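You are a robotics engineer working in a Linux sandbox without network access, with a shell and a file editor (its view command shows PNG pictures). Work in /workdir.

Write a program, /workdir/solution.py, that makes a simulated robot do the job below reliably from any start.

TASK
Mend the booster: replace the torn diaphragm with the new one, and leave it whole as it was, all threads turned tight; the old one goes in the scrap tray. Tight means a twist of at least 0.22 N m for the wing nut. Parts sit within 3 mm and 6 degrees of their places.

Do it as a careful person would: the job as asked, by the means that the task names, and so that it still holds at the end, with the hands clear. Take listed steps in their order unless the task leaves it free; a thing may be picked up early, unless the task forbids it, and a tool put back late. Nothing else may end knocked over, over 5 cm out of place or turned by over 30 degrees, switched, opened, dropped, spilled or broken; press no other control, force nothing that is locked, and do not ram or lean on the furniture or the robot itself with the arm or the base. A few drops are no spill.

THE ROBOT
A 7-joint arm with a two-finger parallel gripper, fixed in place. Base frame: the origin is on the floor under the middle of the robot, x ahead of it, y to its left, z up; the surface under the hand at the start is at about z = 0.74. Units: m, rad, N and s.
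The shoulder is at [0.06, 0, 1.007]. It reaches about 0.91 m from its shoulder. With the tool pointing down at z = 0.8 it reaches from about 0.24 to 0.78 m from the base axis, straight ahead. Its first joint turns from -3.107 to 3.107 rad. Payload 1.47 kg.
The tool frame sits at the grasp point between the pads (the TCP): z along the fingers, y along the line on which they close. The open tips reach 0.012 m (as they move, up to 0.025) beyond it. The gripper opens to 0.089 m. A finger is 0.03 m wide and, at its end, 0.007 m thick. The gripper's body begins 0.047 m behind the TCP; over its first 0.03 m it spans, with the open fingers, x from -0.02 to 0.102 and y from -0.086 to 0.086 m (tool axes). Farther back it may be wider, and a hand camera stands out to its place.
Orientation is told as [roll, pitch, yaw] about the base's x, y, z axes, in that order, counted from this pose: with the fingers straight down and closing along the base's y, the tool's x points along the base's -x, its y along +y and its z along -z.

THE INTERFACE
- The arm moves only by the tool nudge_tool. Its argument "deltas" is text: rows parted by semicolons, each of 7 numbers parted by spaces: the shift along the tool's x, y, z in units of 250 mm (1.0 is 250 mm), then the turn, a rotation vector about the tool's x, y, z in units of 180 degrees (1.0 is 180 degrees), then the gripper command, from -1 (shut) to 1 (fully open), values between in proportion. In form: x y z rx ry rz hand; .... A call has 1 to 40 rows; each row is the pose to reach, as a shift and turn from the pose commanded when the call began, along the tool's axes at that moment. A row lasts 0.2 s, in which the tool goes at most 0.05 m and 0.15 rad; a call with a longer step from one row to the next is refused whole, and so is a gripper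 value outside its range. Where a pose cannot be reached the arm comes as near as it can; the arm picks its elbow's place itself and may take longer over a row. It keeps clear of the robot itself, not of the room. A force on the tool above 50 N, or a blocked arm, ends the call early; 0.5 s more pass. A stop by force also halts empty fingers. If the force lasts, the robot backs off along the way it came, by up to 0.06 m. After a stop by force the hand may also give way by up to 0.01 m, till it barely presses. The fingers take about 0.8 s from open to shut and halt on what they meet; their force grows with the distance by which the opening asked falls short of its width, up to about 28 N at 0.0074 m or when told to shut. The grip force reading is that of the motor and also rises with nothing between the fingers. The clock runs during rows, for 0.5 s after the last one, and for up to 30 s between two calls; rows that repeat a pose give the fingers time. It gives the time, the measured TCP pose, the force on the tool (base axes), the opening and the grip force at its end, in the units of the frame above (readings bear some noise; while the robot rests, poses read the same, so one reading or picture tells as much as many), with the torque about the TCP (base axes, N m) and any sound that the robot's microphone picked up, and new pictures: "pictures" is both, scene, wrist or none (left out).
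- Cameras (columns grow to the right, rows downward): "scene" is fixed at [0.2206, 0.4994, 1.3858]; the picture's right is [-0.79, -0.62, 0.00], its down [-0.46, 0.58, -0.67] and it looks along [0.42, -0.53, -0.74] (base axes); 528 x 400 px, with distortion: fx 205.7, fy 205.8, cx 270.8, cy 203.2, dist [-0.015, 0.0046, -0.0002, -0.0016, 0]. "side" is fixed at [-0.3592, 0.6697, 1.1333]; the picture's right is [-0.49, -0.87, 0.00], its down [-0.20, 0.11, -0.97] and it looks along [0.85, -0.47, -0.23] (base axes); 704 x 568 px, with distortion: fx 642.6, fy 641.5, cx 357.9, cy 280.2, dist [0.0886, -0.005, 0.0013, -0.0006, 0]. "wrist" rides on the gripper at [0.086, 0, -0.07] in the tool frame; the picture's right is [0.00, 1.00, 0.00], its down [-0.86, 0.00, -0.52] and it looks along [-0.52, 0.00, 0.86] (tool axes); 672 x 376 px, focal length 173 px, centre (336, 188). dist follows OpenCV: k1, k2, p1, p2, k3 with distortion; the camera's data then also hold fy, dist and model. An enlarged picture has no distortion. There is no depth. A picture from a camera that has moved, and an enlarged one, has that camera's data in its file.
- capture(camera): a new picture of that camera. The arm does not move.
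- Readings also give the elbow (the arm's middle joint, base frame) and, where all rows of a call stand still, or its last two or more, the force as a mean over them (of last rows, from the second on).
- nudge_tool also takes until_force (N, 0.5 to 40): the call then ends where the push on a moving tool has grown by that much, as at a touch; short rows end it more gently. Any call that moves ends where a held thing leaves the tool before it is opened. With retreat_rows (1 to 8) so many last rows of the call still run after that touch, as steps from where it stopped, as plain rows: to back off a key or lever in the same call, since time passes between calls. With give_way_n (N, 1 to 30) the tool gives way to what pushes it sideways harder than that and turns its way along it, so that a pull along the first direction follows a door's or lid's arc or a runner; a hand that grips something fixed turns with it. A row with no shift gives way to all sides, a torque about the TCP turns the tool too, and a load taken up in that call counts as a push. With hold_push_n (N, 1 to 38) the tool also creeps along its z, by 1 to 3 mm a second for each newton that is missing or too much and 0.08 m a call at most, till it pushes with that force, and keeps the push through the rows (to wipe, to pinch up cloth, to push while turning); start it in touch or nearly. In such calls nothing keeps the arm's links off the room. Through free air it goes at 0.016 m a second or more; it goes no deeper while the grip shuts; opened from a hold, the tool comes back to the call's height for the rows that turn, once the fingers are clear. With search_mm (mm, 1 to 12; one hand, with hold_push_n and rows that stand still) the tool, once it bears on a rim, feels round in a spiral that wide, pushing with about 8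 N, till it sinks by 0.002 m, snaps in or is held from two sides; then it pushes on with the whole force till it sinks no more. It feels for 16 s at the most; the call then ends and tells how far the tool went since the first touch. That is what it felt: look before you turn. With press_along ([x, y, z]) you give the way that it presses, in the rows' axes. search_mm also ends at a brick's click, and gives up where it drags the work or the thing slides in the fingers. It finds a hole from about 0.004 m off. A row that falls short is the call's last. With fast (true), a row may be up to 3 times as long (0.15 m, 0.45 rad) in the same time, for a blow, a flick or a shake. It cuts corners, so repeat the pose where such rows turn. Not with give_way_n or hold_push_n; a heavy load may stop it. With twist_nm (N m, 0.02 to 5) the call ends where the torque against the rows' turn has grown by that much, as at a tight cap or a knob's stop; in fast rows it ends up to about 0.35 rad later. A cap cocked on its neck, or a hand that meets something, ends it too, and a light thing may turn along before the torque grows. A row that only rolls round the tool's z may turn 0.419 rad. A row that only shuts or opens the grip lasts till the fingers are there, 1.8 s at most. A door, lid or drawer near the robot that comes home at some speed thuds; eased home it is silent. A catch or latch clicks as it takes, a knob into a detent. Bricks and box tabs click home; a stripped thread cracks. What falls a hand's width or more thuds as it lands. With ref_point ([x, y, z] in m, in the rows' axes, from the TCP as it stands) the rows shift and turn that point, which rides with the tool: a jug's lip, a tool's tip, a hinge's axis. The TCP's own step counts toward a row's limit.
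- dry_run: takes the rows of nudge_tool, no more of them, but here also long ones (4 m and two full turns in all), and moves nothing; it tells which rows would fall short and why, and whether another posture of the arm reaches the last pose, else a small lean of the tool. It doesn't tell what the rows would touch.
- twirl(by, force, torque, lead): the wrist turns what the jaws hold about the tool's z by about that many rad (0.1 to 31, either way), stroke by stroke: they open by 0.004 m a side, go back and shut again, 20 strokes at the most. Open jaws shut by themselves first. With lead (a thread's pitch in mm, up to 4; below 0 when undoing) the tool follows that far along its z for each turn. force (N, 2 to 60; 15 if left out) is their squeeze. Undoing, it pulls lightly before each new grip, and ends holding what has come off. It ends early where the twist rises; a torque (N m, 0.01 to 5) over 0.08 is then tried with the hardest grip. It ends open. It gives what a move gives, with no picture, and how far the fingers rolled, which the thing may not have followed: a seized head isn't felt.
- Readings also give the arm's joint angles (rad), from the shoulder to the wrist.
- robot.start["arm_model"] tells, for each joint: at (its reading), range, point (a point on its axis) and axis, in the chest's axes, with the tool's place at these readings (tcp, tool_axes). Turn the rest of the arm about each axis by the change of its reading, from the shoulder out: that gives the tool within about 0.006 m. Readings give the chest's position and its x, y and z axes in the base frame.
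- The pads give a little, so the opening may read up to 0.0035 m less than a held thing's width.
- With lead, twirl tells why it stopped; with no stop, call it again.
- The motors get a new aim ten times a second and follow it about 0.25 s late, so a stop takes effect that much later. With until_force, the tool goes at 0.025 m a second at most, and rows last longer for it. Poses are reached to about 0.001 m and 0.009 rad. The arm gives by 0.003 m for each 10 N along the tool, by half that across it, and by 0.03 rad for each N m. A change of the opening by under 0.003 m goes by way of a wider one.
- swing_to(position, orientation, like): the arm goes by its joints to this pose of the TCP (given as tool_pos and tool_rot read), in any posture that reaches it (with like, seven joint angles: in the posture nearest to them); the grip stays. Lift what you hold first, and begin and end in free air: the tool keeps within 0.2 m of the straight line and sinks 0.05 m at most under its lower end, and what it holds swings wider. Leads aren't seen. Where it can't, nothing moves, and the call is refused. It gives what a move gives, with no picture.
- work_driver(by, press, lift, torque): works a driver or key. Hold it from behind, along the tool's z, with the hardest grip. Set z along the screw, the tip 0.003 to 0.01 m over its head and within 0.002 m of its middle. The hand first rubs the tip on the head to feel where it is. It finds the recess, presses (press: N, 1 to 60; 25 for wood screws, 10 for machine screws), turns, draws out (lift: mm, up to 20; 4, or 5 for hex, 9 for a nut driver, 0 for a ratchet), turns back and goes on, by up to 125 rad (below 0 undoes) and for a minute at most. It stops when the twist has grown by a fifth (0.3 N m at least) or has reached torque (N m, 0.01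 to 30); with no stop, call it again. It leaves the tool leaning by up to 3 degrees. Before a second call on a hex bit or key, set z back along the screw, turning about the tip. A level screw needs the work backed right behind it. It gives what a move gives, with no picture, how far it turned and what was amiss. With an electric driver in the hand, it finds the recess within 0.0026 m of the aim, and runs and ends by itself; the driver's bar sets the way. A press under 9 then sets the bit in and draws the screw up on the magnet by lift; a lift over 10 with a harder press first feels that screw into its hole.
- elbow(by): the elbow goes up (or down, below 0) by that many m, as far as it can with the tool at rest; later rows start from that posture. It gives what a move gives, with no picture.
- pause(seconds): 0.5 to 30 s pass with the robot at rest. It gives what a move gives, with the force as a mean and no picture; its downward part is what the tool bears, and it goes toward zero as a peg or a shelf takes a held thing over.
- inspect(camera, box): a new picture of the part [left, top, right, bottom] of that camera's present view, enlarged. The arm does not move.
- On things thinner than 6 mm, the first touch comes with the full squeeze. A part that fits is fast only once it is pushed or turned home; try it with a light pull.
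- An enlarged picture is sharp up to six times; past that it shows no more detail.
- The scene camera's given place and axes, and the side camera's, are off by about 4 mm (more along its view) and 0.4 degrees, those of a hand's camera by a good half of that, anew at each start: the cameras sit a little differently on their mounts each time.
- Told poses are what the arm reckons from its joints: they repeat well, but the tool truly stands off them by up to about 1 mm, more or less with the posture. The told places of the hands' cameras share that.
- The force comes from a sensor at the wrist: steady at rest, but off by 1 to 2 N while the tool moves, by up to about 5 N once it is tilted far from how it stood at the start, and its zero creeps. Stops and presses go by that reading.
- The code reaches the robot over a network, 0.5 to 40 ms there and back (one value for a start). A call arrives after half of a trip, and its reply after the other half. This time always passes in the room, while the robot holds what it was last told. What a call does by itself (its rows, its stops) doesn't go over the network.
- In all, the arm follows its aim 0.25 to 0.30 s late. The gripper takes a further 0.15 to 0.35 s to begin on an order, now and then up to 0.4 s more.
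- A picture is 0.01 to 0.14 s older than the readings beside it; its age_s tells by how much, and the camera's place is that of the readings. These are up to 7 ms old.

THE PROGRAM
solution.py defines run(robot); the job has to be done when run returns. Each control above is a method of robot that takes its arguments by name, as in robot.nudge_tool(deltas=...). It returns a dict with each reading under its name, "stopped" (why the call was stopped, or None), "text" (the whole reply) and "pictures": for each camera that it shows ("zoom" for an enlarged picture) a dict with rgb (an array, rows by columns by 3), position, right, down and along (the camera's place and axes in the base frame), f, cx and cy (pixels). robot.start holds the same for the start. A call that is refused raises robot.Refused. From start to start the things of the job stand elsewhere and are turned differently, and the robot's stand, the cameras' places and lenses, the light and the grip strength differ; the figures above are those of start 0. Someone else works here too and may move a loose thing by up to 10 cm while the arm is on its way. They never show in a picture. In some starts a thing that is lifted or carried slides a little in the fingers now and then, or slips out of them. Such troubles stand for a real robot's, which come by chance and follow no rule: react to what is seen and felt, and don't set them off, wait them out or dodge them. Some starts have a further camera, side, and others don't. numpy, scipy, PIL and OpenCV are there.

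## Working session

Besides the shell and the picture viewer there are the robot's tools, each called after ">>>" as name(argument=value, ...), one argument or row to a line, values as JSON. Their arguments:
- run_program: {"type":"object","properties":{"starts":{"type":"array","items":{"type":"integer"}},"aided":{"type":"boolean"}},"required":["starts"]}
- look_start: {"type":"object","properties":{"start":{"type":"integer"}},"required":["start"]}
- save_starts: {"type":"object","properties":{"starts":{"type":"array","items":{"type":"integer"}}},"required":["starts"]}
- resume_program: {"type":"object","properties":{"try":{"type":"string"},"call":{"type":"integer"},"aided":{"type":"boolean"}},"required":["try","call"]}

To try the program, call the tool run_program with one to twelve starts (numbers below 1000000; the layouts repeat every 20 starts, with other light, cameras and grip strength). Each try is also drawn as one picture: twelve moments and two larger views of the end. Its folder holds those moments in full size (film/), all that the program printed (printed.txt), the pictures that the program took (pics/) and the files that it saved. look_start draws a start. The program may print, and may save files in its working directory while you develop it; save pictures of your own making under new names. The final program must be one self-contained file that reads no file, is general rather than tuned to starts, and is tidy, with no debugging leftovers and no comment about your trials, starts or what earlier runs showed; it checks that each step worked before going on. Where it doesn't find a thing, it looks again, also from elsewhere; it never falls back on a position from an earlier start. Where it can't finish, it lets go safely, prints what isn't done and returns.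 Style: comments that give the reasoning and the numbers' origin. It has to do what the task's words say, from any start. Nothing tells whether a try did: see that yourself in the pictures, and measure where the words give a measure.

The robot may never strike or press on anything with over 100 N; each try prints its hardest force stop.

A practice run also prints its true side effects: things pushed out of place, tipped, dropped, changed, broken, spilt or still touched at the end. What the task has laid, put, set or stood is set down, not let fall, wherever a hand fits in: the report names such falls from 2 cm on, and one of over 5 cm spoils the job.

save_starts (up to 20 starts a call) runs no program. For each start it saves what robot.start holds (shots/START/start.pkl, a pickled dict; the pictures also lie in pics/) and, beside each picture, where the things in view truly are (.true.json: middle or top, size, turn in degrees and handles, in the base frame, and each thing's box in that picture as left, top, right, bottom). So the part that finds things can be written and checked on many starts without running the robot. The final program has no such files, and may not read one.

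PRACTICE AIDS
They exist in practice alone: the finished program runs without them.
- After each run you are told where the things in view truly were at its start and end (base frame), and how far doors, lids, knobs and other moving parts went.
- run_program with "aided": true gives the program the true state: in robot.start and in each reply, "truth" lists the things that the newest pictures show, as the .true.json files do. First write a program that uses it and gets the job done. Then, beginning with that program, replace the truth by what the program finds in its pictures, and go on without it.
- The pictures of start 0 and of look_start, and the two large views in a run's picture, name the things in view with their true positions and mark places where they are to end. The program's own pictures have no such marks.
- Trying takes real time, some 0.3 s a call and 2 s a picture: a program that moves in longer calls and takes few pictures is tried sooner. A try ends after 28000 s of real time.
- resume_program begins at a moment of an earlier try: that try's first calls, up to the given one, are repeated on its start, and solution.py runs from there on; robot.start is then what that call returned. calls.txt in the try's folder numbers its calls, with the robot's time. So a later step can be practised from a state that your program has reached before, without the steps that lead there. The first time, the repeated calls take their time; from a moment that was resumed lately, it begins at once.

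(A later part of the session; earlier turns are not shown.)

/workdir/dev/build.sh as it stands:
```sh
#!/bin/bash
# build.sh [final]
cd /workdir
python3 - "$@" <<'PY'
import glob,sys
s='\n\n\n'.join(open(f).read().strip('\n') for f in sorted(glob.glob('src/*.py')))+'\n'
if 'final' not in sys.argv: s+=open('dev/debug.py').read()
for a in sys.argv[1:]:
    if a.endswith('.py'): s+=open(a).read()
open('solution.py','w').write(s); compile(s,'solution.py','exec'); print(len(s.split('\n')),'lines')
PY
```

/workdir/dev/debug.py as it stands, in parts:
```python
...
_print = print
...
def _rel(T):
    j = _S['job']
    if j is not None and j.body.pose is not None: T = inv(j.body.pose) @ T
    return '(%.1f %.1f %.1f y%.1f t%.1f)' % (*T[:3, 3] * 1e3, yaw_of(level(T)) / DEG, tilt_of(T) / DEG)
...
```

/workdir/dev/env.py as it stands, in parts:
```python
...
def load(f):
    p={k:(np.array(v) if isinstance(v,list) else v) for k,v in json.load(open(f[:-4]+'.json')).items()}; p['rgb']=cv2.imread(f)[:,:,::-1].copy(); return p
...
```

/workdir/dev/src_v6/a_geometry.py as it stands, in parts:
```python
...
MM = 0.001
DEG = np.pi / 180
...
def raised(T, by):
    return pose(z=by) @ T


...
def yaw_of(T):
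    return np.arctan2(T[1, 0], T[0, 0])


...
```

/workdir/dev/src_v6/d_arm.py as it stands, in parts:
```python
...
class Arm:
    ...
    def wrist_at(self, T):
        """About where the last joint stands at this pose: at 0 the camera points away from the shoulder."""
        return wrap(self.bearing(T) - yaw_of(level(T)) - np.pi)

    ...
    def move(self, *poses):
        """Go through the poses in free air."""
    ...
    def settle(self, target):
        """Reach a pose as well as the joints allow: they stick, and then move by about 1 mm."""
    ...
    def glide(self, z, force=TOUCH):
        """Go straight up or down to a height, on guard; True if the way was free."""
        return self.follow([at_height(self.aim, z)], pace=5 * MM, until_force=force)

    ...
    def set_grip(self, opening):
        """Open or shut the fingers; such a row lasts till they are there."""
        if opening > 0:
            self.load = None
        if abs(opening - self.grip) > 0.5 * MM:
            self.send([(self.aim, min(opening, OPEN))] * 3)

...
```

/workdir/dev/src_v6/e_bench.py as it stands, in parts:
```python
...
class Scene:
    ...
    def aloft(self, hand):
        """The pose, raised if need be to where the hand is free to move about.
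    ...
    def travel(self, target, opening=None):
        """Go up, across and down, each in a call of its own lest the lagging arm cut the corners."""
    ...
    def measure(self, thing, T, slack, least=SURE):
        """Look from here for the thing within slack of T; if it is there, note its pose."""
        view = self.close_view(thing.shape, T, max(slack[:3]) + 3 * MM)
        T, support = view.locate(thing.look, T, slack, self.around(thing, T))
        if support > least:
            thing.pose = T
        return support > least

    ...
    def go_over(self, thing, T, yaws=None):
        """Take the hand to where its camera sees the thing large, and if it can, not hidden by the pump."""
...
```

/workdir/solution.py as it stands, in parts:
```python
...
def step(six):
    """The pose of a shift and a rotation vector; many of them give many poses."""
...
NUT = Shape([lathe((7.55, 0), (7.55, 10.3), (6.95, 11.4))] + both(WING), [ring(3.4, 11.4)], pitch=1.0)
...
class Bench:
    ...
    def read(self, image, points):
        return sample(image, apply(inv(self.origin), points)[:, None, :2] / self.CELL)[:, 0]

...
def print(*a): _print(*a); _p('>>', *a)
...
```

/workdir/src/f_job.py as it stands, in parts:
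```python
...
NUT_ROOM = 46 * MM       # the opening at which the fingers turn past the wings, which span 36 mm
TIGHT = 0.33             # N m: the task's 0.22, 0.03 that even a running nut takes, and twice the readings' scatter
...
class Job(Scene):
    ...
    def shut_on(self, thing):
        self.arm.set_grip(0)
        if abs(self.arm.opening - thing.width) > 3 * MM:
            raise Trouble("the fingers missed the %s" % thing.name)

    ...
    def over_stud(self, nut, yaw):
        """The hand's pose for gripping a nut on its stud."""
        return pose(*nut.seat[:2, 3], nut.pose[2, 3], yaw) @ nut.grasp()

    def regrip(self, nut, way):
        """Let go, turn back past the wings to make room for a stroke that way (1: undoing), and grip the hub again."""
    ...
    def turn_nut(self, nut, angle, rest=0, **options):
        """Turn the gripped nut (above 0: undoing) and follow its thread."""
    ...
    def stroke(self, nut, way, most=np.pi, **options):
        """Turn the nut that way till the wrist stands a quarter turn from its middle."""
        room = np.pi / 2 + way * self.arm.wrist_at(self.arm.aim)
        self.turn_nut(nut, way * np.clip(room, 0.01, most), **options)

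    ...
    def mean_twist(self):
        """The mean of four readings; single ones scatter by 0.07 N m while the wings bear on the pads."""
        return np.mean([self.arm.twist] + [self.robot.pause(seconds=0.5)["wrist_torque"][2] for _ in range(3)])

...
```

>>> run_program(
  starts=[3,16,21,30],
  aided=true,
)

```text
start 3: the program ran to its end; ended at 1512 s after 959 calls; force stops 0; side effects: none; picture: runs/033_start3/film.png
truly, at the start (base frame, m): diaphragm middle [0.43, -0.089, 0.749], turned 148.0 degrees; valve plate middle [0.565, -0.1, 0.837], turned -90.0 degrees; pump head middle [0.565, -0.1, 0.86], turned -90.0 degrees; clamp bar middle [0.565, -0.1, 0.881], turned -90.0 degrees; wing nut middle [0.565, -0.064, 0.897], turned -90.0 degrees; wing nut middle [0.565, -0.136, 0.897], turned -90.0 degrees; torn diaphragm middle [0.565, -0.1, 0.821], turned -90.0 degrees; scrap top [0.575, -0.34, 0.744], turned -90.0 degrees; scrap tray middle [0.575, -0.34, 0.752], turned -90.0 degrees
truly, at the end (base frame, m): diaphragm middle [0.565, -0.1, 0.821], turned 150.0 degrees; valve plate middle [0.565, -0.1, 0.837], turned -90.0 degrees; pump head middle [0.565, -0.1, 0.86], turned -90.0 degrees; clamp bar middle [0.564, -0.1, 0.881], turned -90.0 degrees; wing nut middle [0.565, -0.064, 0.897], turned 65.0 degrees; wing nut middle [0.565, -0.136, 0.897], turned 81.0 degrees; torn diaphragm middle [0.575, -0.34, 0.753], turned -45.0 degrees; scrap top [0.575, -0.34, 0.744], turned -90.0 degrees; scrap tray middle [0.575, -0.34, 0.752], turned -90.0 degrees; leaflet middle [0.861, -0.113, 0.873], turned -94.0 degrees
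as found first wing nut peak 0.28 0.07 0.06 0.01 0.01 -0.01 0.25 0.26 0.28 0.24 0.21 0.17 0.14 0.09 0.04 0.05 0.04 0.05 0.04 0.04 0.03 0.04 0.05
as found second wing nut peak 0.27 0.04 0.04 -0.00 -0.03 0.07 0.24 0.27 0.26 0.23 0.17 0.14 0.10 0.07 0.04 0.02 0.03 0.03 0.03 0.02 0.01 0.02 0.02
after first wing nut peak 0.33 0.03 -0.05 -0.01 -0.08 -0.07 0.33 0.33 0.28 0.32 0.30 0.26 0.22 0.17 0.12 0.19 0.13 0.15 0.11 0.10 0.12 0.07 0.10
after second wing nut peak 0.15 0.02 -0.04 -0.06 -0.12 -0.06 0.12 0.15 0.13 0.09 0.06 0.01 0.04 0.04 0.08 0.04 0.05 0.01 0.02 0.04 0.01 0.03 0.04
The booster is mended.
cpu 83

start 16: the program ran to its end; ended at 1440 s after 961 calls; force stops 0; side effects: none; picture: runs/033_start16/film.png
truly, at the start (base frame, m): diaphragm middle [0.578, 0.42, 0.749], turned -88.0 degrees; valve plate middle [0.615, 0.2, 0.837], turned -90.0 degrees; pump head middle [0.615, 0.2, 0.86], turned -90.0 degrees; clamp bar middle [0.615, 0.2, 0.881], turned -90.0 degrees; wing nut middle [0.615, 0.236, 0.897], turned -90.0 degrees; wing nut middle [0.615, 0.164, 0.897], turned -90.0 degrees; torn diaphragm middle [0.615, 0.2, 0.821], turned -90.0 degrees; scrap top [0.625, -0.04, 0.744], turned -90.0 degrees
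truly, at the end (base frame, m): diaphragm middle [0.616, 0.199, 0.821], turned -90.0 degrees; valve plate middle [0.616, 0.2, 0.837], turned -90.0 degrees; pump head middle [0.616, 0.2, 0.86], turned -90.0 degrees; clamp bar middle [0.615, 0.199, 0.881], turned -90.0 degrees; wing nut middle [0.615, 0.236, 0.897], turned -93.0 degrees; wing nut middle [0.615, 0.164, 0.897], turned -69.0 degrees; torn diaphragm middle [0.626, -0.039, 0.753], turned 90.0 degrees; scrap top [0.625, -0.04, 0.744], turned -90.0 degrees; leaflet middle [0.856, 0.179, 0.873], turned -107.0 degrees; scrap tray middle [0.625, -0.04, 0.752], turned -90.0 degrees
as found first wing nut peak 0.25 0.06 0.02 0.00 -0.00 -0.06 0.22 0.23 0.25 0.22 0.20 0.16 0.12 0.08 0.04 0.03 0.04 0.03 0.03 0.03 0.03 0.03 0.04
as found second wing nut peak 0.28 0.05 0.01 0.02 -0.04 -0.02 0.27 0.28 0.27 0.24 0.18 0.15 0.12 0.07 0.04 0.03 0.03 0.03 0.03 0.02 0.03 0.02 0.02
after first wing nut peak 0.45 0.01 -0.04 -0.06 -0.05 -0.06 0.24 0.45 0.39 0.36 0.32 0.33 0.31 0.27 0.21 0.22 0.23 0.17 0.09 0.17 0.11 0.10 0.07
after second wing nut peak 0.22 0.02 -0.01 -0.01 -0.06 -0.10 0.22 0.09 0.10 0.07 0.16 0.10 0.05 0.04 0.06 0.03 0.03 0.03 0.03 0.04 0.04 0.02 0.03
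The booster is mended.
cpu 75

start 21: the program ran to its end; ended at 1496 s after 956 calls; force stops 0; side effects: none; picture: runs/033_start21/film.png
truly, at the start (base frame, m): diaphragm middle [0.472, 0.302, 0.749], turned -118.0 degrees; valve plate middle [0.435, 0.435, 0.837], turned -45.0 degrees; pump head middle [0.435, 0.435, 0.86], turned -45.0 degrees; clamp bar middle [0.435, 0.435, 0.881], turned -45.0 degrees; wing nut middle [0.409, 0.46, 0.897], turned -45.0 degrees; wing nut middle [0.46, 0.41, 0.897], turned -45.0 degrees; torn diaphragm middle [0.435, 0.435, 0.821], turned -45.0 degrees; scrap top [0.612, 0.272, 0.744], turned -45.0 degrees
truly, at the end (base frame, m): diaphragm middle [0.435, 0.435, 0.821], turned 76.0 degrees; valve plate middle [0.434, 0.435, 0.837], turned -45.0 degrees; pump head middle [0.435, 0.436, 0.86], turned -45.0 degrees; clamp bar middle [0.435, 0.435, 0.881], turned -45.0 degrees; wing nut middle [0.409, 0.46, 0.897], turned -56.0 degrees; wing nut middle [0.46, 0.41, 0.897], turned 143.0 degrees; torn diaphragm middle [0.61, 0.272, 0.753], turned 180.0 degrees; scrap top [0.612, 0.272, 0.744], turned -45.0 degrees; scrap tray middle [0.612, 0.272, 0.752], turned -45.0 degrees; leaflet middle [0.585, 0.708, 0.873], turned -54.0 degrees
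as found first wing nut peak 0.27 0.04 0.04 0.01 -0.01 -0.02 0.23 0.25 0.27 0.23 0.19 0.15 0.11 0.07 0.03 0.02 0.03 0.03 0.03 0.03 0.03 0.03 0.02
as found second wing nut peak 0.24 0.03 -0.00 0.00 -0.01 0.07 0.23 0.23 0.24 0.20 0.18 0.13 0.09 0.05 0.02 0.01 0.02 0.02 0.01 0.02 0.00 0.01 0.02
Could not put on the clamp bar: the part slipped out of the fingers
Could not put on the clamp bar: the clamp bar is no longer where it was
after first wing nut peak 0.34 0.01 0.00 -0.04 -0.06 -0.10 0.30 0.34 0.32 0.27 0.28 0.24 0.21 0.23 0.20 0.16 0.15 0.08 0.07 0.09 0.08 0.11 0.10
after second wing nut peak 0.13 0.00 -0.02 -0.05 -0.06 -0.04 0.13 0.07 0.11 0.07 0.12 0.11 0.01 0.04 0.06 0.04 0.02 0.01 0.04 0.02 0.04 0.02 0.01
The booster is mended.
cpu 98

start 30: the program ran to its end; ended at 1513 s after 960 calls; force stops 0; side effects: none; picture: runs/033_start30/film.png
truly, at the start (base frame, m): diaphragm middle [0.471, 0.556, 0.749], turned 54.0 degrees; valve plate middle [0.541, 0.4, 0.837], turned -45.0 degrees; pump head middle [0.541, 0.4, 0.86], turned -45.0 degrees; clamp bar middle [0.541, 0.4, 0.881], turned -45.0 degrees; wing nut middle [0.515, 0.425, 0.897], turned -45.0 degrees; wing nut middle [0.566, 0.374, 0.897], turned -45.0 degrees; torn diaphragm middle [0.541, 0.4, 0.821], turned -45.0 degrees; scrap top [0.718, 0.237, 0.744], turned -45.0 degrees
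truly, at the end (base frame, m): diaphragm middle [0.541, 0.4, 0.821], turned 76.0 degrees; valve plate middle [0.541, 0.4, 0.837], turned -45.0 degrees; pump head middle [0.541, 0.4, 0.86], turned -45.0 degrees; clamp bar middle [0.541, 0.4, 0.881], turned -45.0 degrees; wing nut middle [0.515, 0.425, 0.897], turned -69.0 degrees; wing nut middle [0.566, 0.374, 0.897], turned 136.0 degrees; torn diaphragm middle [0.718, 0.238, 0.753], turned 0.0 degrees; scrap top [0.718, 0.237, 0.744], turned -45.0 degrees; leaflet middle [0.798, 0.481, 0.873], turned -57.0 degrees; scrap tray middle [0.718, 0.237, 0.752], turned -45.0 degrees
as found first wing nut peak 0.28 0.07 0.01 0.04 -0.04 -0.05 0.27 0.25 0.28 0.23 0.20 0.15 0.11 0.07 0.03 0.03 0.02 0.03 0.03 0.02 0.02 0.02 0.03
as found second wing nut peak 0.28 0.03 -0.02 -0.00 -0.03 0.09 0.26 0.28 0.26 0.21 0.18 0.14 0.10 0.05 0.04 0.04 0.04 0.04 0.03 0.03 0.03 0.03 0.03
Could not take off the first wing nut: the part slipped out of the fingers
after first wing nut peak 0.37 -0.01 -0.01 -0.06 -0.06 -0.09 0.29 0.34 0.37 0.29 0.26 0.25 0.21 0.18 0.18 0.14 0.17 0.18 0.13 0.11 0.09 0.07 0.04
after second wing nut peak 0.11 0.01 -0.00 -0.03 -0.06 -0.08 0.11 0.11 0.09 0.08 0.07 0.07 0.05 0.06 0.04 0.05 0.05 0.05 0.04 0.04 0.04 0.03 0.03
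The booster is mended.
cpu 73
```

```bash
cd /workdir && cp dev/final_v6.py solution.py
cat dev/resume.py; python3 - <<'EOF'
import re
for s in (3,30):
    txt=open('/workdir/runs/033_start%d/log.txt'%s).read()
    for part in txt.split(' tighten ')[1:]:
        part=part.split('== step')[0]
        rows=re.findall(r'turn_nut.*\(([-\d.]+) ([-\d.]+) ([-\d.]+) y([-\d.]+).*F\[(.*)\] Tz([-\d.]+)',part)
        print(s,part.split('\n')[0],re.findall(r'locate v\d+ NUT (\(.*?\))',part)[:1],' '.join('%s:%s'%(round(float(r[3])),r[5]) for r in rows)); print('   means',re.findall(r'mean_twist +-> ([-\d.]+)',part))
    print(re.findall(r'.*== step.*',txt))
EOF
```

```text
# resume.py RUN STEP [extra.py...] : build a solution.py that goes on from that step
import sys,pickle,base64,glob,subprocess
run=sorted(glob.glob('/workdir/runs/%s*'%sys.argv[1]),key=len)[0]; i=int(sys.argv[2])
raw=open('%s/state%02d.pkl'%(run,i),'rb').read(); st=pickle.loads(raw)
open('/tmp/resume_part.py','w').write('''
import base64
_R = pickle.loads(base64.b64decode(%r))
_S.update(first=%d, calls=_R['calls'], n=_R['n'], start=dict(_R['start'], pictures={'wrist': dict(_R['picture'], rgb=np.full((376, 672, 3), 100, 'u1'))}))
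_ji2 = Job.__init__
def _ji3(self, robot):
    _ji2(self, robot); self.__dict__.update(_R['job']); self.arm.__dict__.update(_R['arm'])
    for t, d in zip(self.things, _R['things']):
        t.__dict__.update({k: v for k, v in d.items() if k in ('pose', 'seat')})
    if _R['bench']:
        self.bench = Bench(self.body.pose, self.arm.shoulder); self.bench.__dict__.update({k: v.astype(getattr(self.bench, k).dtype) for k, v in _R['bench'].items()})
        self.bench.wood = _R.get('wood', -0.22)
        self.bench.top = cv2.morphologyEx(np.pad(self.bench.as_image(self.bench.bare), 14), cv2.MORPH_CLOSE, np.ones((27, 27)))[14:-14, 14:-14].ravel() > 0
Job.__init__ = _ji3
'''%(base64.b64encode(raw),i))
subprocess.run(['/workdir/dev/build.sh','/tmp/resume_part.py']+sys.argv[3:]); print('resume',run.split('/')[-1],'call',st['calls'])
3 first wing nut ['(-36.5 -0.1 146.4 y-8.7 t0.0)'] -20:0.08 -24:0.06 -29:0.03 -34:-0.01 -38:0.04 -43:0.13 -48:0.08 -52:0.12 -56:0.13 -61:0.19 -66:0.18 -70:0.21 -75:0.25 -77:0.25 -79:0.28 -81:0.29 -84:0.26 -86:0.29 -88:0.32 -91:0.34 -93:0.35 -95:0.34 -97:0.40 -99:0.48
   means ['0.0125', '0.285', '0.28250000000000003', '0.265', '0.275', '0.305', '0.365']
3 second wing nut ['(35.1 0.1 145.7 y-17.9 t0.0)'] -29:0.03 -34:-0.05 -38:0.13 -42:0.17 -47:0.19 -51:0.34 -54:0.32 -56:0.23 -61:0.36 -63:0.24 -68:0.30 -70:0.38 -72:0.44 -74:0.37 -76:0.40 -79:0.31 -81:0.38 -83:0.51 -85:0.39
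   means ['0.01', '0.18750000000000003', '0.1975', '0.23500000000000001', '0.23249999999999998', '0.2475', '0.275', '0.295', '0.315', '0.3', '0.335', '0.3125', '0.36500000000000005']
3 first wing nut ['(-36.9 -0.4 145.8 y-80.6 t0.0)'] -92:0.03 -96:0.03 -100:0.49
   means ['0.022500000000000003', '0.395']
['   0.0 c0   == step 0', ' 266.0 c216 == step 1', ' 392.2 c269 == step 2', ' 513.2 c319 == step 3', ' 549.6 c341 == step 4', ' 585.2 c362 == step 5', ' 621.2 c383 == step 6', ' 661.5 c406 == step 7', ' 698.4 c430 == step 8', ' 796.2 c479 == step 9', ' 831.5 c501 == step 10', ' 869.7 c525 == step 11', ' 989.2 c572 == step 12', '1105.1 c617 == step 13', '1173.0 c672 == step 14', '1252.0 c739 == step 15', '1278.5 c757 == step 16']
30 first wing nut ['(-36.4 -0.2 146.1 y175.5 t0.0)'] -16:0.11 -20:0.07 -25:0.05 -29:0.02 -34:-0.05 -38:0.06 -43:0.07 -48:0.07 -52:0.10 -57:0.14 -61:0.17 -66:0.23 -68:0.17 -73:0.28 -75:0.23 -77:0.27 -79:0.27 -82:0.37 -84:0.34 -86:0.37 -88:0.36 -91:0.34 -93:0.38 -95:0.39 -97:0.39 -99:0.49
   means ['0.0', '0.2475', '0.2525', '0.2825', '0.2525', '0.265', '0.2675', '0.2875', '0.3125', '0.35000000000000003']
30 second wing nut ['(35.6 -0.4 145.9 y-10.3 t0.0)'] -22:-0.01 -26:-0.04 -30:0.16 -35:0.15 -39:0.19 -44:0.27 -46:0.22 -51:0.24 -53:0.22 -58:0.43 -60:0.29 -62:0.39 -64:0.35 -66:0.36 -69:0.41 -71:0.45 -73:0.31 -75:0.35
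   means ['-0.0075', '0.2575', '0.16249999999999998', '0.2325', '0.25499999999999995', '0.2625', '0.265', '0.31', '0.2725', '0.34']
30 first wing nut ['(-36.5 -0.1 145.8 y99.8 t0.0)'] -92:0.04 -96:-0.03 -100:0.43
   means ['-0.01', '0.3325']
['   0.0 c0   == step 0', ' 261.6 c216 == step 1', ' 411.8 c283 == step 2', ' 543.7 c336 == step 3', ' 577.8 c357 == step 4', ' 618.0 c381 == step 5', ' 656.4 c404 == step 6', ' 696.2 c426 == step 7', ' 739.0 c449 == step 8', ' 776.8 c473 == step 9', ' 818.5 c497 == step 10', ' 856.8 c521 == step 11', ' 977.2 c568 == step 12', '1096.1 c615 == step 13', '1175.6 c680 == step 14', '1245.4 c737 == step 15', '1277.6 c758 == step 16']
```

```bash
cd /workdir && python3 - <<'EOF'
import pickle,glob
L=pickle.load(open('runs/033_start3/log.pkl','rb'))
v=[e for e in L if e[0]=='view']
for e in (v[3],v[-3],v[-1]):
    print(e[1])
    for t in e[7]:
        if t['name'] in('wing nut','clamp bar','pump head','valve plate','diaphragm'): print('  ',{k:t[k] for k in t if k not in('box','size')})
EOF
ls runs | head -40 | tr '\n' ' '
```

```text
4
   {'name': 'diaphragm', 'centre': [0.43, -0.089, 0.749], 'yaw': 148.0, 'tilt': 0, 'foot_top_z': [0.74, 0.758]}
   {'name': 'valve plate', 'centre': [0.565, -0.1, 0.837], 'yaw': -90.0, 'tilt': 0, 'foot_top_z': [0.83, 0.844]}
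   {'name': 'pump head', 'centre': [0.565, -0.1, 0.86], 'yaw': -90.0, 'tilt': 0, 'foot_top_z': [0.844, 0.876]}
   {'name': 'clamp bar', 'centre': [0.565, -0.1, 0.881], 'yaw': -90.0, 'tilt': 0, 'foot_top_z': [0.876, 0.886]}
   {'name': 'wing nut', 'centre': [0.565, -0.064, 0.897], 'yaw': -90.0, 'tilt': 0, 'foot_top_z': [0.886, 0.908]}
   {'name': 'wing nut', 'centre': [0.565, -0.136, 0.897], 'yaw': -90.0, 'tilt': 0, 'foot_top_z': [0.886, 0.908]}
77
   {'name': 'diaphragm', 'centre': [0.565, -0.1, 0.821], 'yaw': 150.0, 'tilt': 0, 'foot_top_z': [0.812, 0.83]}
   {'name': 'valve plate', 'centre': [0.565, -0.1, 0.837], 'yaw': -90.0, 'tilt': 0, 'foot_top_z': [0.83, 0.844]}
   {'name': 'pump head', 'centre': [0.565, -0.1, 0.86], 'yaw': -90.0, 'tilt': 0, 'foot_top_z': [0.844, 0.876]}
   {'name': 'clamp bar', 'centre': [0.565, -0.1, 0.881], 'yaw': -90.0, 'tilt': 0, 'foot_top_z': [0.876, 0.886]}
   {'name': 'wing nut', 'centre': [0.565, -0.064, 0.897], 'yaw': 9.0, 'tilt': 0, 'foot_top_z': [0.886, 0.908]}
   {'name': 'wing nut', 'centre': [0.565, -0.136, 0.897], 'yaw': 23.0, 'tilt': 0, 'foot_top_z': [0.886, 0.908]}
79
   {'name': 'diaphragm', 'centre': [0.565, -0.1, 0.821], 'yaw': 150.0, 'tilt': 0, 'foot_top_z': [0.812, 0.83]}
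   {'name': 'valve plate', 'centre': [0.565, -0.1, 0.837], 'yaw': -90.0, 'tilt': 0, 'foot_top_z': [0.83, 0.844]}
   {'name': 'pump head', 'centre': [0.565, -0.1, 0.86], 'yaw': -90.0, 'tilt': 0, 'foot_top_z': [0.844, 0.876]}
   {'name': 'clamp bar', 'centre': [0.564, -0.1, 0.881], 'yaw': -90.0, 'tilt': 0, 'foot_top_z': [0.876, 0.886]}
   {'name': 'wing nut', 'centre': [0.565, -0.064, 0.897], 'yaw': 65.0, 'tilt': 0, 'foot_top_z': [0.886, 0.908]}
   {'name': 'wing nut', 'centre': [0.565, -0.136, 0.897], 'yaw': 23.0, 'tilt': 0, 'foot_top_z': [0.886, 0.908]}
002_start0 003_start0 004_start0 005_start0 006_start0 007_start0 008_start0 009_start0 010_start0 011_start0 012_start0 013_start1 013_start10 013_start13 013_start3 014_start11 014_start12 014_start13 014_start14 014_start15 014_start2 014_start4 014_start5 014_start6 014_start7 014_start8 014_start9 015_start13 015_start16 015_start17 015_start18 015_start19 015_start2 015_start20 015_start21 015_start22 015_start23 015_start5 015_start9 016_start21 
```

```bash
cd /workdir && cat > dev/twistlab.py <<'EOF'

# practice: twist against angle
def _grab(j, nut, way):
    arm = j.arm
    j.go_over(nut, nut.pose)
    j.measure(nut, nut.pose, [1.6 * MM, 1.6 * MM, 1.6 * MM, 0, 0, 90 * DEG])
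    _print('  ', nut.name, _rel(nut.pose))
    hand = min([j.over_stud(nut, yaw_of(nut.pose) + t) for t in (0, np.pi)], key=lambda T: abs(arm.wrist_at(T) - 0.6 * way))
    j.travel(j.aloft(hand), NUT_ROOM); arm.settle(raised(hand, 26 * MM)); arm.glide(hand[2, 3])
    zero = j.mean_twist(); j.shut_on(nut); return zero
def _trace(j, nut, way, n, d=0.06, upto=9):
    arm = j.arm; zero = _grab(j, nut, way); out = []; sd = []
    for k in range(n):
        j.turn_nut(nut, way * d, rest=2)
        r = [arm.twist] + [j.robot.pause(seconds=0.5)["wrist_torque"][2] for _ in range(3)]
        out.append(way * (zero - np.mean(r))); sd.append(np.std(r))
        if out[-1] > upto: break
        if way * arm.wrist_at(arm.aim) < 0.2 - arm.WRIST_ROOM: j.regrip(nut, way); out.append(9.99)
    arm.set_grip(NUT_ROOM); arm.move(j.aloft(arm.aim))
    _print('undo' if way > 0 else 'tighten', nut.name, d, ' '.join('%.2f' % v for v in out), '| sd', ' '.join('%d' % (100 * v) for v in sd))
def _off(j, nut, way, halves):
    _grab(j, nut, way)
    for _ in range(halves): j.stroke(nut, way); j.regrip(nut, way)
    j.arm.set_grip(NUT_ROOM); j.arm.move(j.aloft(j.arm.aim))
def _st8(self): return [('lab', functools.partial(LAB, self))]
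Job.steps = _st8
EOF
cat > /tmp/lab1.py <<'EOF'

def LAB(j):
    a, b = j.nuts
    _trace(j, b, 1, 8)
    _trace(j, a, 1, 8)
    _trace(j, b, -1, 40, 0.08, upto=0.75)
    _trace(j, a, -1, 40, 0.08, upto=0.75)
    _off(j, a, 1, 4)
    _trace(j, b, 1, 16)
EOF
python3 dev/resume.py 033_start3 16 /tmp/lab1.py dev/twistlab.py
```

```text
2062 lines
resume 033_start3 call 757
```

>>> resume_program(
  try="033_start3",
  call=757,
  aided=true,
)

```text
start 3: the program ran to its end; ended at 1678 s after 316 calls; force stops 0; side effects: none; picture: runs/034_start3/film.png
truly, at the start (base frame, m): diaphragm middle [0.43, -0.089, 0.749], turned 148.0 degrees; valve plate middle [0.565, -0.1, 0.837], turned -90.0 degrees; pump head middle [0.565, -0.1, 0.86], turned -90.0 degrees; clamp bar middle [0.565, -0.1, 0.881], turned -90.0 degrees; wing nut middle [0.565, -0.064, 0.897], turned -90.0 degrees; wing nut middle [0.565, -0.136, 0.897], turned -90.0 degrees; torn diaphragm middle [0.565, -0.1, 0.821], turned -90.0 degrees; scrap top [0.575, -0.34, 0.744], turned -90.0 degrees; scrap tray middle [0.575, -0.34, 0.752], turned -90.0 degrees
truly, at the end (base frame, m): diaphragm middle [0.565, -0.1, 0.821], turned 150.0 degrees; valve plate middle [0.565, -0.1, 0.837], turned -90.0 degrees; pump head middle [0.565, -0.1, 0.86], turned -90.0 degrees; clamp bar middle [0.565, -0.1, 0.881], turned -90.0 degrees; wing nut middle [0.565, -0.064, 0.898], turned -115.0 degrees; wing nut middle [0.565, -0.136, 0.897], turned 35.0 degrees; torn diaphragm middle [0.575, -0.34, 0.753], turned -45.0 degrees; scrap top [0.575, -0.34, 0.744], turned -90.0 degrees; scrap tray middle [0.575, -0.34, 0.752], turned -90.0 degrees; leaflet middle [0.861, -0.113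, 0.873], turned -94.0 degrees
   second wing nut (35.2 -0.0 145.6 y-66.6 t0.0)
undo second wing nut 0.06 0.03 -0.01 -0.05 -0.08 -0.06 0.17 0.21 0.22 | sd 0 1 3 6 5 11 6 5
   first wing nut (-36.5 -0.3 146.2 y-81.6 t0.0)
undo first wing nut 0.06 0.00 0.02 -0.05 -0.06 -0.05 0.21 0.34 0.28 | sd 4 4 4 2 7 5 11 8
   second wing nut (34.9 0.0 145.1 y-58.2 t0.0)
tighten second wing nut 0.08 0.00 -0.04 -0.04 -0.01 0.30 0.30 0.37 0.40 0.45 0.48 0.53 0.56 0.61 0.68 0.69 0.76 | sd 4 5 1 2 8 8 10 7 9 7 11 8 9 11 10 12
   first wing nut (-36.4 -0.5 146.2 y-73.7 t0.0)
tighten first wing nut 0.08 -0.03 -0.05 -0.04 0.01 0.46 0.57 0.62 0.68 0.71 0.75 | sd 3 3 2 3 8 12 10 11 11 12
   first wing nut (-36.9 -0.1 145.4 y-98.2 t0.0)
   second wing nut (35.9 0.2 146.6 y-110.8 t0.0)
undo second wing nut 0.06 0.03 0.04 0.03 0.04 0.03 0.03 0.02 0.03 0.03 0.02 0.03 0.03 0.03 0.03 0.03 0.01 | sd 0 0 0 0 0 0 0 0 0 0 0 0 0 0 0 0
The booster is mended.
cpu 5
```

```bash
cd /workdir && cp dev/final_v6.py solution.py; ls runs/010_start0 | head -30 | tr '\n' ' '; grep -n "turn_nut\|holds_to\|screw_on\|tighten\|>>" runs/010_start0/printed.txt | tail -90 | cut -c1-150
```

```text
bench.png calls.txt film film.png log.pkl pics printed.txt solution.py state11.pkl view001.jpg view002.jpg view003.jpg view004.jpg view005.jpg view006.jpg view007.jpg view008.jpg view009.jpg view010.jpg view011.jpg view012.jpg view013.jpg view014.jpg view015.jpg view016.jpg view017.jpg view018.jpg view019.jpg view020.jpg view021.jpg 24:  43.9 c23        turn_nut first wing nut 0.1689 -> True (-34.7 0.4 173.1 y9.1 t0.1) F[0.8 0.4 0.2] Tz-0.04 w14.7 j7 -1.55
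25:  50.8 c25        turn_nut first wing nut 3.1416 -> True (-36.5 0.3 173.4 y9.2 t0.1) F[-1.8  2.8  0.3] Tz-0.04 w14.4 j7 -1.54
26:  57.6 c27        turn_nut first wing nut 3.1416 -> True (-36.2 0.2 173.9 y9.1 t0.1) F[-1.4  2.1  0.6] Tz-0.05 w14.4 j7 -1.54
27:  65.1 c29        turn_nut first wing nut 3.1416 -> True (-36.5 0.2 174.8 y9.2 t0.1) F[-0.7  2.   0.2] Tz-0.04 w14.4 j7 -1.54
28:  71.9 c31        turn_nut first wing nut 3.1416 -> True (-35.9 0.3 175.0 y9.2 t0.1) F[ 0.1 -0.3  0.4] Tz-0.04 w14.4 j7 -1.53
29:  78.7 c33        turn_nut first wing nut 3.1416 -> True (-36.4 0.3 176.1 y9.5 t0.1) F[-2.   1.5  0.1] Tz-0.04 w14.4 j7 -1.53
30:  85.5 c35        turn_nut first wing nut 3.1416 -> True (-36.2 0.3 176.2 y9.0 t0.2) F[ 0.9 -0.1 -0.2] Tz-0.03 w14.4 j7 -1.52
31:  92.1 c37        turn_nut first wing nut 3.1416 -> True (-36.2 0.3 176.5 y8.9 t0.1) F[-0.3 -0.1  0.2] Tz0.00 w14.4 j7 -1.52
32:  99.0 c39        turn_nut first wing nut 3.1416 -> True (-36.3 0.3 177.2 y9.3 t0.0) F[-1.5  2.4  0. ] Tz-0.02 w14.4 j7 -1.53
33: 106.2 c41        turn_nut first wing nut 3.1416 -> True (-36.5 0.2 177.7 y9.1 t0.2) F[-1.9  1.9  0.2] Tz-0.05 w14.4 j7 -1.53
34: 113.7 c43        turn_nut first wing nut 3.1416 -> True (-36.1 0.3 177.9 y9.3 t0.0) F[ 0.  -0.1  0.3] Tz-0.03 w14.4 j7 -1.53
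35: 120.5 c45        turn_nut first wing nut 3.1416 -> True (-36.2 0.3 178.5 y9.5 t0.1) F[-1.6  2.3 -0.3] Tz-0.04 w14.4 j7 -1.53
36: 122.4 c47        holds_to_thread  -> True (-36.1 0.3 178.5 y9.5 t0.1) F[-1.3  2.2 -0.2] Tz0.00 w14.4 j7 -1.53
37: 129.2 c49        turn_nut first wing nut 3.1416 -> True (-36.1 0.2 178.8 y9.2 t0.2) F[-1.3  1.9  0.2] Tz0.02 w14.4 j7 -1.53
38: 131.1 c51        holds_to_thread  -> True (-36.1 0.2 178.8 y9.3 t0.2) F[-1.2  2.  -0.3] Tz0.01 w14.4 j7 -1.53
39: 137.7 c53        turn_nut first wing nut 3.1416 -> True (-36.1 0.5 179.4 y9.2 t0.2) F[0.4 0.2 0. ] Tz-0.01 w14.4 j7 -1.52
40: 139.6 c55        holds_to_thread  -> False (-35.9 0.3 179.8 y9.1 t0.0) F[-0.5  0.8 -0.1] Tz0.00 w14.4 j7 -1.52
59: 177.9 c76        turn_nut second wing nut 0.0100 -> True (36.9 -0.1 173.5 y1.0 t0.3) F[-0.6 -0.6  0.1] Tz-0.12 w14.7 j7 -1.55
60: 184.6 c78        turn_nut second wing nut 3.1416 -> True (35.7 -0.1 173.4 y1.5 t0.2) F[-1.9  2.   0.3] Tz-0.03 w14.4 j7 -1.56
61: 191.2 c80        turn_nut second wing nut 3.1416 -> True (35.3 0.2 174.0 y1.5 t0.1) F[-1.5  2.3  0. ] Tz-0.01 w14.4 j7 -1.56
62: 197.8 c82        turn_nut second wing nut 3.1416 -> True (35.4 0.2 174.5 y1.4 t0.2) F[-1.6  2.1  0.6] Tz-0.03 w14.4 j7 -1.56
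63: 204.9 c84        turn_nut second wing nut 3.1416 -> True (36.2 0.1 175.2 y1.2 t0.2) F[0.4 0.2 0.6] Tz-0.03 w14.4 j7 -1.55
64: 211.5 c86        turn_nut second wing nut 3.1416 -> True (36.3 0.0 175.7 y1.3 t0.1) F[0.6 0.1 0.3] Tz0.00 w14.4 j7 -1.56
65: 218.0 c88        turn_nut second wing nut 3.1416 -> True (35.9 -0.2 176.0 y1.4 t0.1) F[-1.2  1.9  0.2] Tz-0.03 w14.4 j7 -1.56
66: 224.8 c90        turn_nut second wing nut 3.1416 -> True (36.1 0.1 177.2 y1.2 t0.2) F[ 0.  -0.1  0.5] Tz0.00 w14.4 j7 -1.55
67: 231.3 c92        turn_nut second wing nut 3.1416 -> True (35.4 -0.1 177.1 y1.3 t0.1) F[-2.   1.9  0.4] Tz-0.01 w14.4 j7 -1.56
68: 238.0 c94        turn_nut second wing nut 3.1416 -> True (35.8 -0.1 177.5 y1.5 t0.2) F[-1.7  1.8  0.5] Tz-0.03 w14.4 j7 -1.56
69: 244.6 c96        turn_nut second wing nut 3.1416 -> True (35.8 -0.1 178.2 y1.6 t0.2) F[-0.8  1.8  0.1] Tz-0.03 w14.4 j7 -1.56
70: 251.2 c98        turn_nut second wing nut 3.1416 -> True (35.8 -0.3 178.8 y1.4 t0.3) F[-1.5  2.2  0.2] Tz-0.03 w14.4 j7 -1.56
71: 253.1 c100       holds_to_thread  -> True (35.8 -0.3 178.8 y1.5 t0.3) F[-1.   2.2 -0.1] Tz0.01 w14.4 j7 -1.56
72: 260.1 c102       turn_nut second wing nut 3.1416 -> True (35.8 -0.2 179.2 y1.4 t0.1) F[-1.   2.1 -0.1] Tz-0.04 w14.4 j7 -1.56
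73: 262.0 c104       holds_to_thread  -> True (35.8 -0.2 179.2 y1.4 t0.1) F[-1.5  2.1  0.1] Tz0.01 w14.4 j7 -1.56
74: 268.3 c106       turn_nut second wing nut 3.1416 -> True (36.2 -0.1 179.4 y1.4 t0.3) F[-0.4  0.2  0.4] Tz-0.01 w14.4 j7 -1.55
75: 270.2 c108       holds_to_thread  -> False (35.9 0.2 179.7 y1.3 t0.2) F[-0.2  0.1  0.1] Tz0.00 w14.4 j7 -1.55
228: 554.9 c284 screw_on first wing nut
245: 599.4 c305   turn_nut first wing nut -3.1416 -> True (-35.3 0.4 178.5 y-171.1 t0.2) F[ 1.7 -1.7  0.7] Tz0.02 w14.7 j7 1.60
246: 606.9 c307   turn_nut first wing nut -3.1416 -> True (-35.6 0.2 177.8 y-170.7 t0.3) F[0.  0.4 0. ] Tz-0.01 w14.7 j7 1.59
247: 608.8 c309   holds_to_thread  -> True (-35.6 0.2 177.8 y-170.6 t0.2) F[-0.3 -0.3 -0.2] Tz-0.02 w14.7 j7 1.59
248: 615.9 c311   turn_nut first wing nut -3.1416 -> True (-35.5 0.3 177.3 y-171.1 t0.3) F[ 1.2 -2.4  0.3] Tz0.03 w14.7 j7 1.60
249: 623.0 c313   turn_nut first wing nut -3.1416 -> True (-35.6 0.3 176.9 y-171.1 t0.3) F[ 1.6 -2.2  0.7] Tz0.02 w14.7 j7 1.61
250: 629.6 c315   turn_nut first wing nut -3.1416 -> True (-36.0 0.3 176.5 y-170.9 t0.2) F[0.2 0.1 0. ] Tz0.02 w14.7 j7 1.60
251: 636.9 c317   turn_nut first wing nut -3.1416 -> True (-35.5 0.5 175.9 y-170.9 t0.2) F[ 1.5 -2.2  0.3] Tz0.00 w14.7 j7 1.60
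252: 644.0 c319   turn_nut first wing nut -3.1416 -> True (-35.9 0.5 175.4 y-170.9 t0.2) F[ 0.7 -2.3  0.7] Tz0.02 w14.7 j7 1.61
253: 650.6 c321   turn_nut first wing nut -3.1416 -> True (-35.8 0.2 174.9 y-170.7 t0.2) F[-0.6  0.1  0.6] Tz0.03 w14.7 j7 1.60
254: 657.5 c323   turn_nut first wing nut -3.1416 -> True (-35.4 0.1 174.8 y-171.2 t0.2) F[ 1.1 -2.2 -0.1] Tz0.00 w14.7 j7 1.61
255: 664.8 c325   turn_nut first wing nut -3.1416 -> True (-35.9 0.4 174.2 y-170.9 t0.2) F[-0.4  0.  -0.1] Tz0.03 w14.7 j7 1.61
256: 671.7 c327   turn_nut first wing nut -3.1416 -> True (-35.9 0.4 173.7 y-171.0 t0.1) F[0.5 0.6 0.1] Tz-0.01 w14.7 j7 1.61
257: 678.9 c329   turn_nut first wing nut -3.1416 -> True (-35.4 0.3 173.3 y-171.0 t0.2) F[ 1.  -2.2  0. ] Tz0.01 w14.7 j7 1.61
258: 686.8 c331   turn_nut first wing nut -3.1416 -> True (-35.8 0.2 172.7 y-170.8 t0.1) F[ 0.5  1.2 -1.8] Tz-0.04 w14.7 j7 1.61
259: 694.8 c333   turn_nut first wing nut -3.1416 -> True (-35.9 0.1 174.0 y-171.2 t0.2) F[ 0.4 -1.9  3.3] Tz0.03 w14.7 j7 1.61
260: 701.9 c335   turn_nut first wing nut -3.1416 -> True (-35.4 0.5 173.2 y-171.0 t0.1) F[ 0.9 -1.9  0.7] Tz0.03 w14.7 j7 1.61
262: 710.0 c337   turn_nut first wing nut -3.1416 -> False (-35.6 0.3 172.8 y-167.9 t0.4) F[ 0.1 -0.4  0.4] Tz-0.05 w14.7 j7 1.56
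263: 712.8 c339 screw_on second wing nut
282: 758.5 c360   turn_nut second wing nut -3.1416 -> True (36.2 0.4 178.8 y-179.7 t0.2) F[-0.4 -0.3  2. ] Tz0.00 w14.7 j7 1.60
283: 765.0 c362   turn_nut second wing nut -3.1416 -> True (36.2 0.5 178.7 y-179.5 t0.1) F[-0.3 -1.1  2.2] Tz-0.01 w14.7 j7 1.59
284: 767.0 c364   holds_to_thread  -> False (36.5 0.4 179.2 y-179.3 t0.1) F[-0.1  0.2  2. ] Tz-0.01 w14.7 j7 1.59
287: 769.5 c366 screw_on second wing nut
296: 784.0 c375       turn_nut second wing nut 0.0836 -> True (37.5 -0.6 178.3 y0.2 t0.2) F[-1.5 -0.6  2.2] Tz-0.04 w14.7 j7 -1.55
299: 791.0 c378 screw_on second wing nut
308: 807.2 c388 screw_on second wing nut
317: 820.2 c398 screw_on second wing nut
326:Not done: screw on the second wing nut; tighten the first wing nut; tighten the second wing nut; stand clear
```

```bash
cd /workdir && for r in 011 012; do echo == $r; tail -30 runs/${r}_start0/printed.txt | cut -c1-400; done
```

```text
== 011
 935.2 c478 == step 16
 935.2 c478 tighten second wing nut 0.3600
 938.3 c480     locate v52 NUT (36.2 -0.1 146.4 y-22.1 t0.0) q0.82 moved [ 0.23  0.12 -0.17  0.    0.   19.13]
 943.7 c483   settle (36.0 0.0 199.9 y-22.1 t0.0) ->  (36.0 -0.7 200.1 y-22.0 t0.3) F[0. 0. 0.] Tz0.00 w45.9 j7 -1.17
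 945.4 c484   glide 0.9143 -> True (35.9 -0.5 174.2 y-22.0 t0.4) F[-0.5 -0.3  0. ] Tz0.00 w45.9 j7 -1.16
 950.5 c488   shut_on second wing nut ->  (36.1 -0.1 174.4 y-22.0 t0.3) F[0.5 0.4 0.4] Tz-0.04 w14.7 j7 -1.16
 951.6 c489   turn_nut second wing nut -0.2500 -> True (36.3 -0.3 174.3 y-36.7 t0.2) F[2.  1.2 0.5] Tz-0.04 w14.4 j7 -0.90
 952.8 c490   turn_nut second wing nut -0.2500 -> True (36.2 -0.2 174.3 y-50.2 t0.2) F[0.4 0.3 0.5] Tz0.23 w14.4 j7 -0.67
 953.9 c491   turn_nut second wing nut -0.1267 -> True (36.1 -0.3 174.3 y-57.4 t0.1) F[ 0.2 -0.2  0.5] Tz0.21 w14.4 j7 -0.54
 955.1 c492   turn_nut second wing nut -0.1467 -> True (36.1 -0.3 174.3 y-65.9 t0.1) F[ 0.3 -0.3  0.7] Tz0.53 w14.7 j7 -0.39
 959.7 c496 == step 17
 959.7 c496 tighten first wing nut 0.3600
 962.8 c498     locate v53 NUT (-35.6 0.1 145.5 y-70.0 t0.0) q0.77 moved [-0.04  0.08 -0.84  0.    0.   20.72]
 968.2 c501   settle (-36.0 0.0 199.0 y-70.0 t0.0) ->  (-36.4 0.3 198.9 y-70.3 t0.1) F[-0.3 -0.1  0.2] Tz0.00 w45.6 j7 -0.16
 969.9 c502   glide 0.9134 -> True (-36.4 0.4 172.9 y-70.3 t0.1) F[-0.1  0.1  0.4] Tz0.00 w45.6 j7 -0.15
 975.0 c506   shut_on first wing nut ->  (-35.9 0.6 173.4 y-70.3 t0.1) F[ 0.6 -0.2  0.3] Tz-0.01 w14.7 j7 -0.15
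 976.9 c507   turn_nut first wing nut -0.2500 -> True (-35.9 0.3 173.4 y-84.7 t0.0) F[ 0.6  0.2 -0. ] Tz-0.09 w14.4 j7 0.10
 978.1 c508   turn_nut first wing nut -0.2500 -> True (-36.1 0.2 173.6 y-97.5 t0.0) F[ 1.2 -0.  -2.9] Tz0.75 w15.3 j7 0.32
 984.0 c512 == step 18
 984.0 c512 tighten second wing nut 0.3600
 990.2 c515     locate v54 NUT (36.2 -0.1 146.5 y-46.4 t0.0) q0.78 moved [-0.   -0.    0.2   0.    0.   20.02]
 994.5 c517   settle (36.0 0.0 200.0 y-46.4 t0.0) ->  (36.1 0.6 200.6 y-46.3 t0.3) F[-0.1  0.2  0.1] Tz0.01 w45.9 j7 -0.74
 996.3 c518   glide 0.9144 -> True (36.2 0.1 174.5 y-46.3 t0.3) F[-0.1  0.2  0.2] Tz0.01 w45.9 j7 -0.74
1001.4 c522   shut_on second wing nut ->  (36.1 0.0 174.7 y-46.3 t0.3) F[-0.5 -0.   0.4] Tz0.02 w14.7 j7 -0.74
1002.5 c523   turn_nut second wing nut -0.2500 -> True (36.1 0.1 174.6 y-60.7 t0.4) F[-0.   0.3  0.2] Tz-0.04 w14.4 j7 -0.49
1003.7 c524   turn_nut second wing nut -0.2500 -> True (36.1 0.0 174.6 y-74.1 t0.4) F[ 0.2 -1.   0.6] Tz0.65 w14.7 j7 -0.25
1008.4 c528 == step 19
1008.4 c528 stand_clear 
The booster is mended.
cpu 4
== 012
 953.1 c512   locate v50 NUT (36.3 -0.1 146.4 y4.5 t0.0) q0.84 moved [ 0.29 -0.15 -0.17  0.    0.    0.22]
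 957.1 c515 settle (36.0 0.0 199.9 y4.5 t0.0) ->  (35.8 0.3 200.2 y4.5 t0.2) F[-0.7  0.   0.3] Tz0.00 w45.9 j7 -1.63
 958.8 c516 glide 0.9143 -> True (36.1 -0.8 174.0 y4.5 t0.2) F[-0.1 -0.1  0.2] Tz0.00 w45.9 j7 -1.62
zero [0.0, 0.0, 0.0, 0.01, 0.0]
 965.7 c522 shut_on second wing nut ->  (36.4 0.0 174.2 y4.5 t0.2) F[-0.6 -0.4  0.4] Tz0.05 w14.7 j7 -1.62
 966.5 c523   !! ['stopped in row 2: the torque grew by the amount asked; the commanded pose is now the measured one']
B 0.12 False aim -40.7 hand -40.7 w14.7 -0.08 [-0.01  0.02 -0.05  0.02  0.  ] mean -0.004 [64.0, 139.0]
 974.7 c530   !! ['stopped in row 11: the torque grew by the amount asked; the commanded pose is now the measured one']
B 0.2 False aim -59.9 hand -59.9 w14.4 -0.05 [-0.04  0.   -0.01  0.03 -0.1 ] mean -0.024 [64.0, 139.0]
 980.9 c537   !! ['stopped in row 3: the torque grew by the amount asked; the commanded pose is now the measured one']
B 0.3 False aim -62.6 hand -62.6 w14.4 -0.14 [ 0.02  0.01 -0.07  0.07  0.02] mean 0.010 [64.0, 136.0]
 989.2 c544   !! ['stopped in row 7: the torque grew by the amount asked; the commanded pose is now the measured one']
B 0.3 False aim -75.0 hand -75.0 w14.4 -0.17 [-0.05 -0.04 -0.09  0.    0.04] mean -0.028 [64.0, 123.0]
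C 0 aim -79.6 hand -78.6 w14.4 0.17 [0.11 0.12 0.14 0.15] mean 0.130 
C 1 aim -84.2 hand -83.4 w14.4 0.13 [0.11 0.14 0.15 0.13] mean 0.133 [64.0, 115.0]
C 2 aim -88.8 hand -87.9 w14.4 0.31 [0.13 0.05 0.25 0.14] mean 0.143 
C 3 aim -93.3 hand -92.5 w14.4 0.2 [0.27 0.19 0.09 0.2 ] mean 0.188 [64.0, 106.0]
C 4 aim -97.9 hand -96.9 w14.4 0.25 [0.2  0.24 0.25 0.21] mean 0.225 
C 5 aim -102.5 hand -101.4 w14.4 0.23 [0.21 0.35 0.15 0.26] mean 0.242 [64.0, 97.0]
C 6 aim -107.1 hand -105.9 w14.4 0.44 [0.4  0.29 0.22 0.3 ] mean 0.302 
C 7 aim -111.7 hand -110.6 w14.7 0.45 [0.44 0.25 0.14 0.35] mean 0.295 [64.0, 88.0]
C 8 aim -116.3 hand -115.0 w14.7 0.45 [0.44 0.25 0.27 0.34] mean 0.325 
C 9 aim -120.8 hand -119.5 w14.7 0.55 [0.33 0.3  0.27 0.3 ] mean 0.300 [64.0, 79.0]
C 10 aim -125.4 hand -124.0 w14.7 0.43 [0.5  0.32 0.36 0.36] mean 0.385 
C 11 aim -130.0 hand -128.6 w14.7 0.51 [0.36 0.34 0.42 0.4 ] mean 0.380 [64.0, 70.0]
C 12 aim -134.6 hand -133.2 w14.7 0.61 [0.44 0.34 0.29 0.27] mean 0.335 
C 13 aim -139.2 hand -137.5 w14.7 0.57 [0.57 0.54 0.46 0.41] mean 0.495 [64.0, 62.0]
open [64.0, 62.0] [0.01 0.   0.01]
The booster is mended.
cpu 1
```

```bash
cd /workdir
cat > /tmp/lab2.py <<'EOF'

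def LAB(j):
    a, b = j.nuts; arm = j.arm
    for nut, upto in ((b, 0.7), (a, 2.0)):
        zero = _grab(j, nut, -1); _print('grip', j.robot.pause(seconds=0.5)['finger_force'])
        for k in range(45):
            j.turn_nut(nut, -0.1, rest=2); m = j.mean_twist() - zero; r = j.robot.pause(seconds=0.5)
            _print('%.2f w%.1f f%.0f' % (m, arm.opening * 1e3, r['finger_force']), [l for l in r['text'].split('\n') if 'sound' in l or 'crack' in l] or '', end=' | ')
            if m > upto or arm.opening > 0.022: break
            if arm.wrist_at(arm.aim) > arm.WRIST_ROOM - 0.2: j.regrip(nut, -1)
        _print(); arm.set_grip(NUT_ROOM); arm.move(j.aloft(arm.aim))
    _trace(j, a, 1, 9)
EOF
python3 dev/resume.py 033_start3 16 /tmp/lab2.py dev/twistlab.py
```

```text
2065 lines
resume 033_start3 call 757
```

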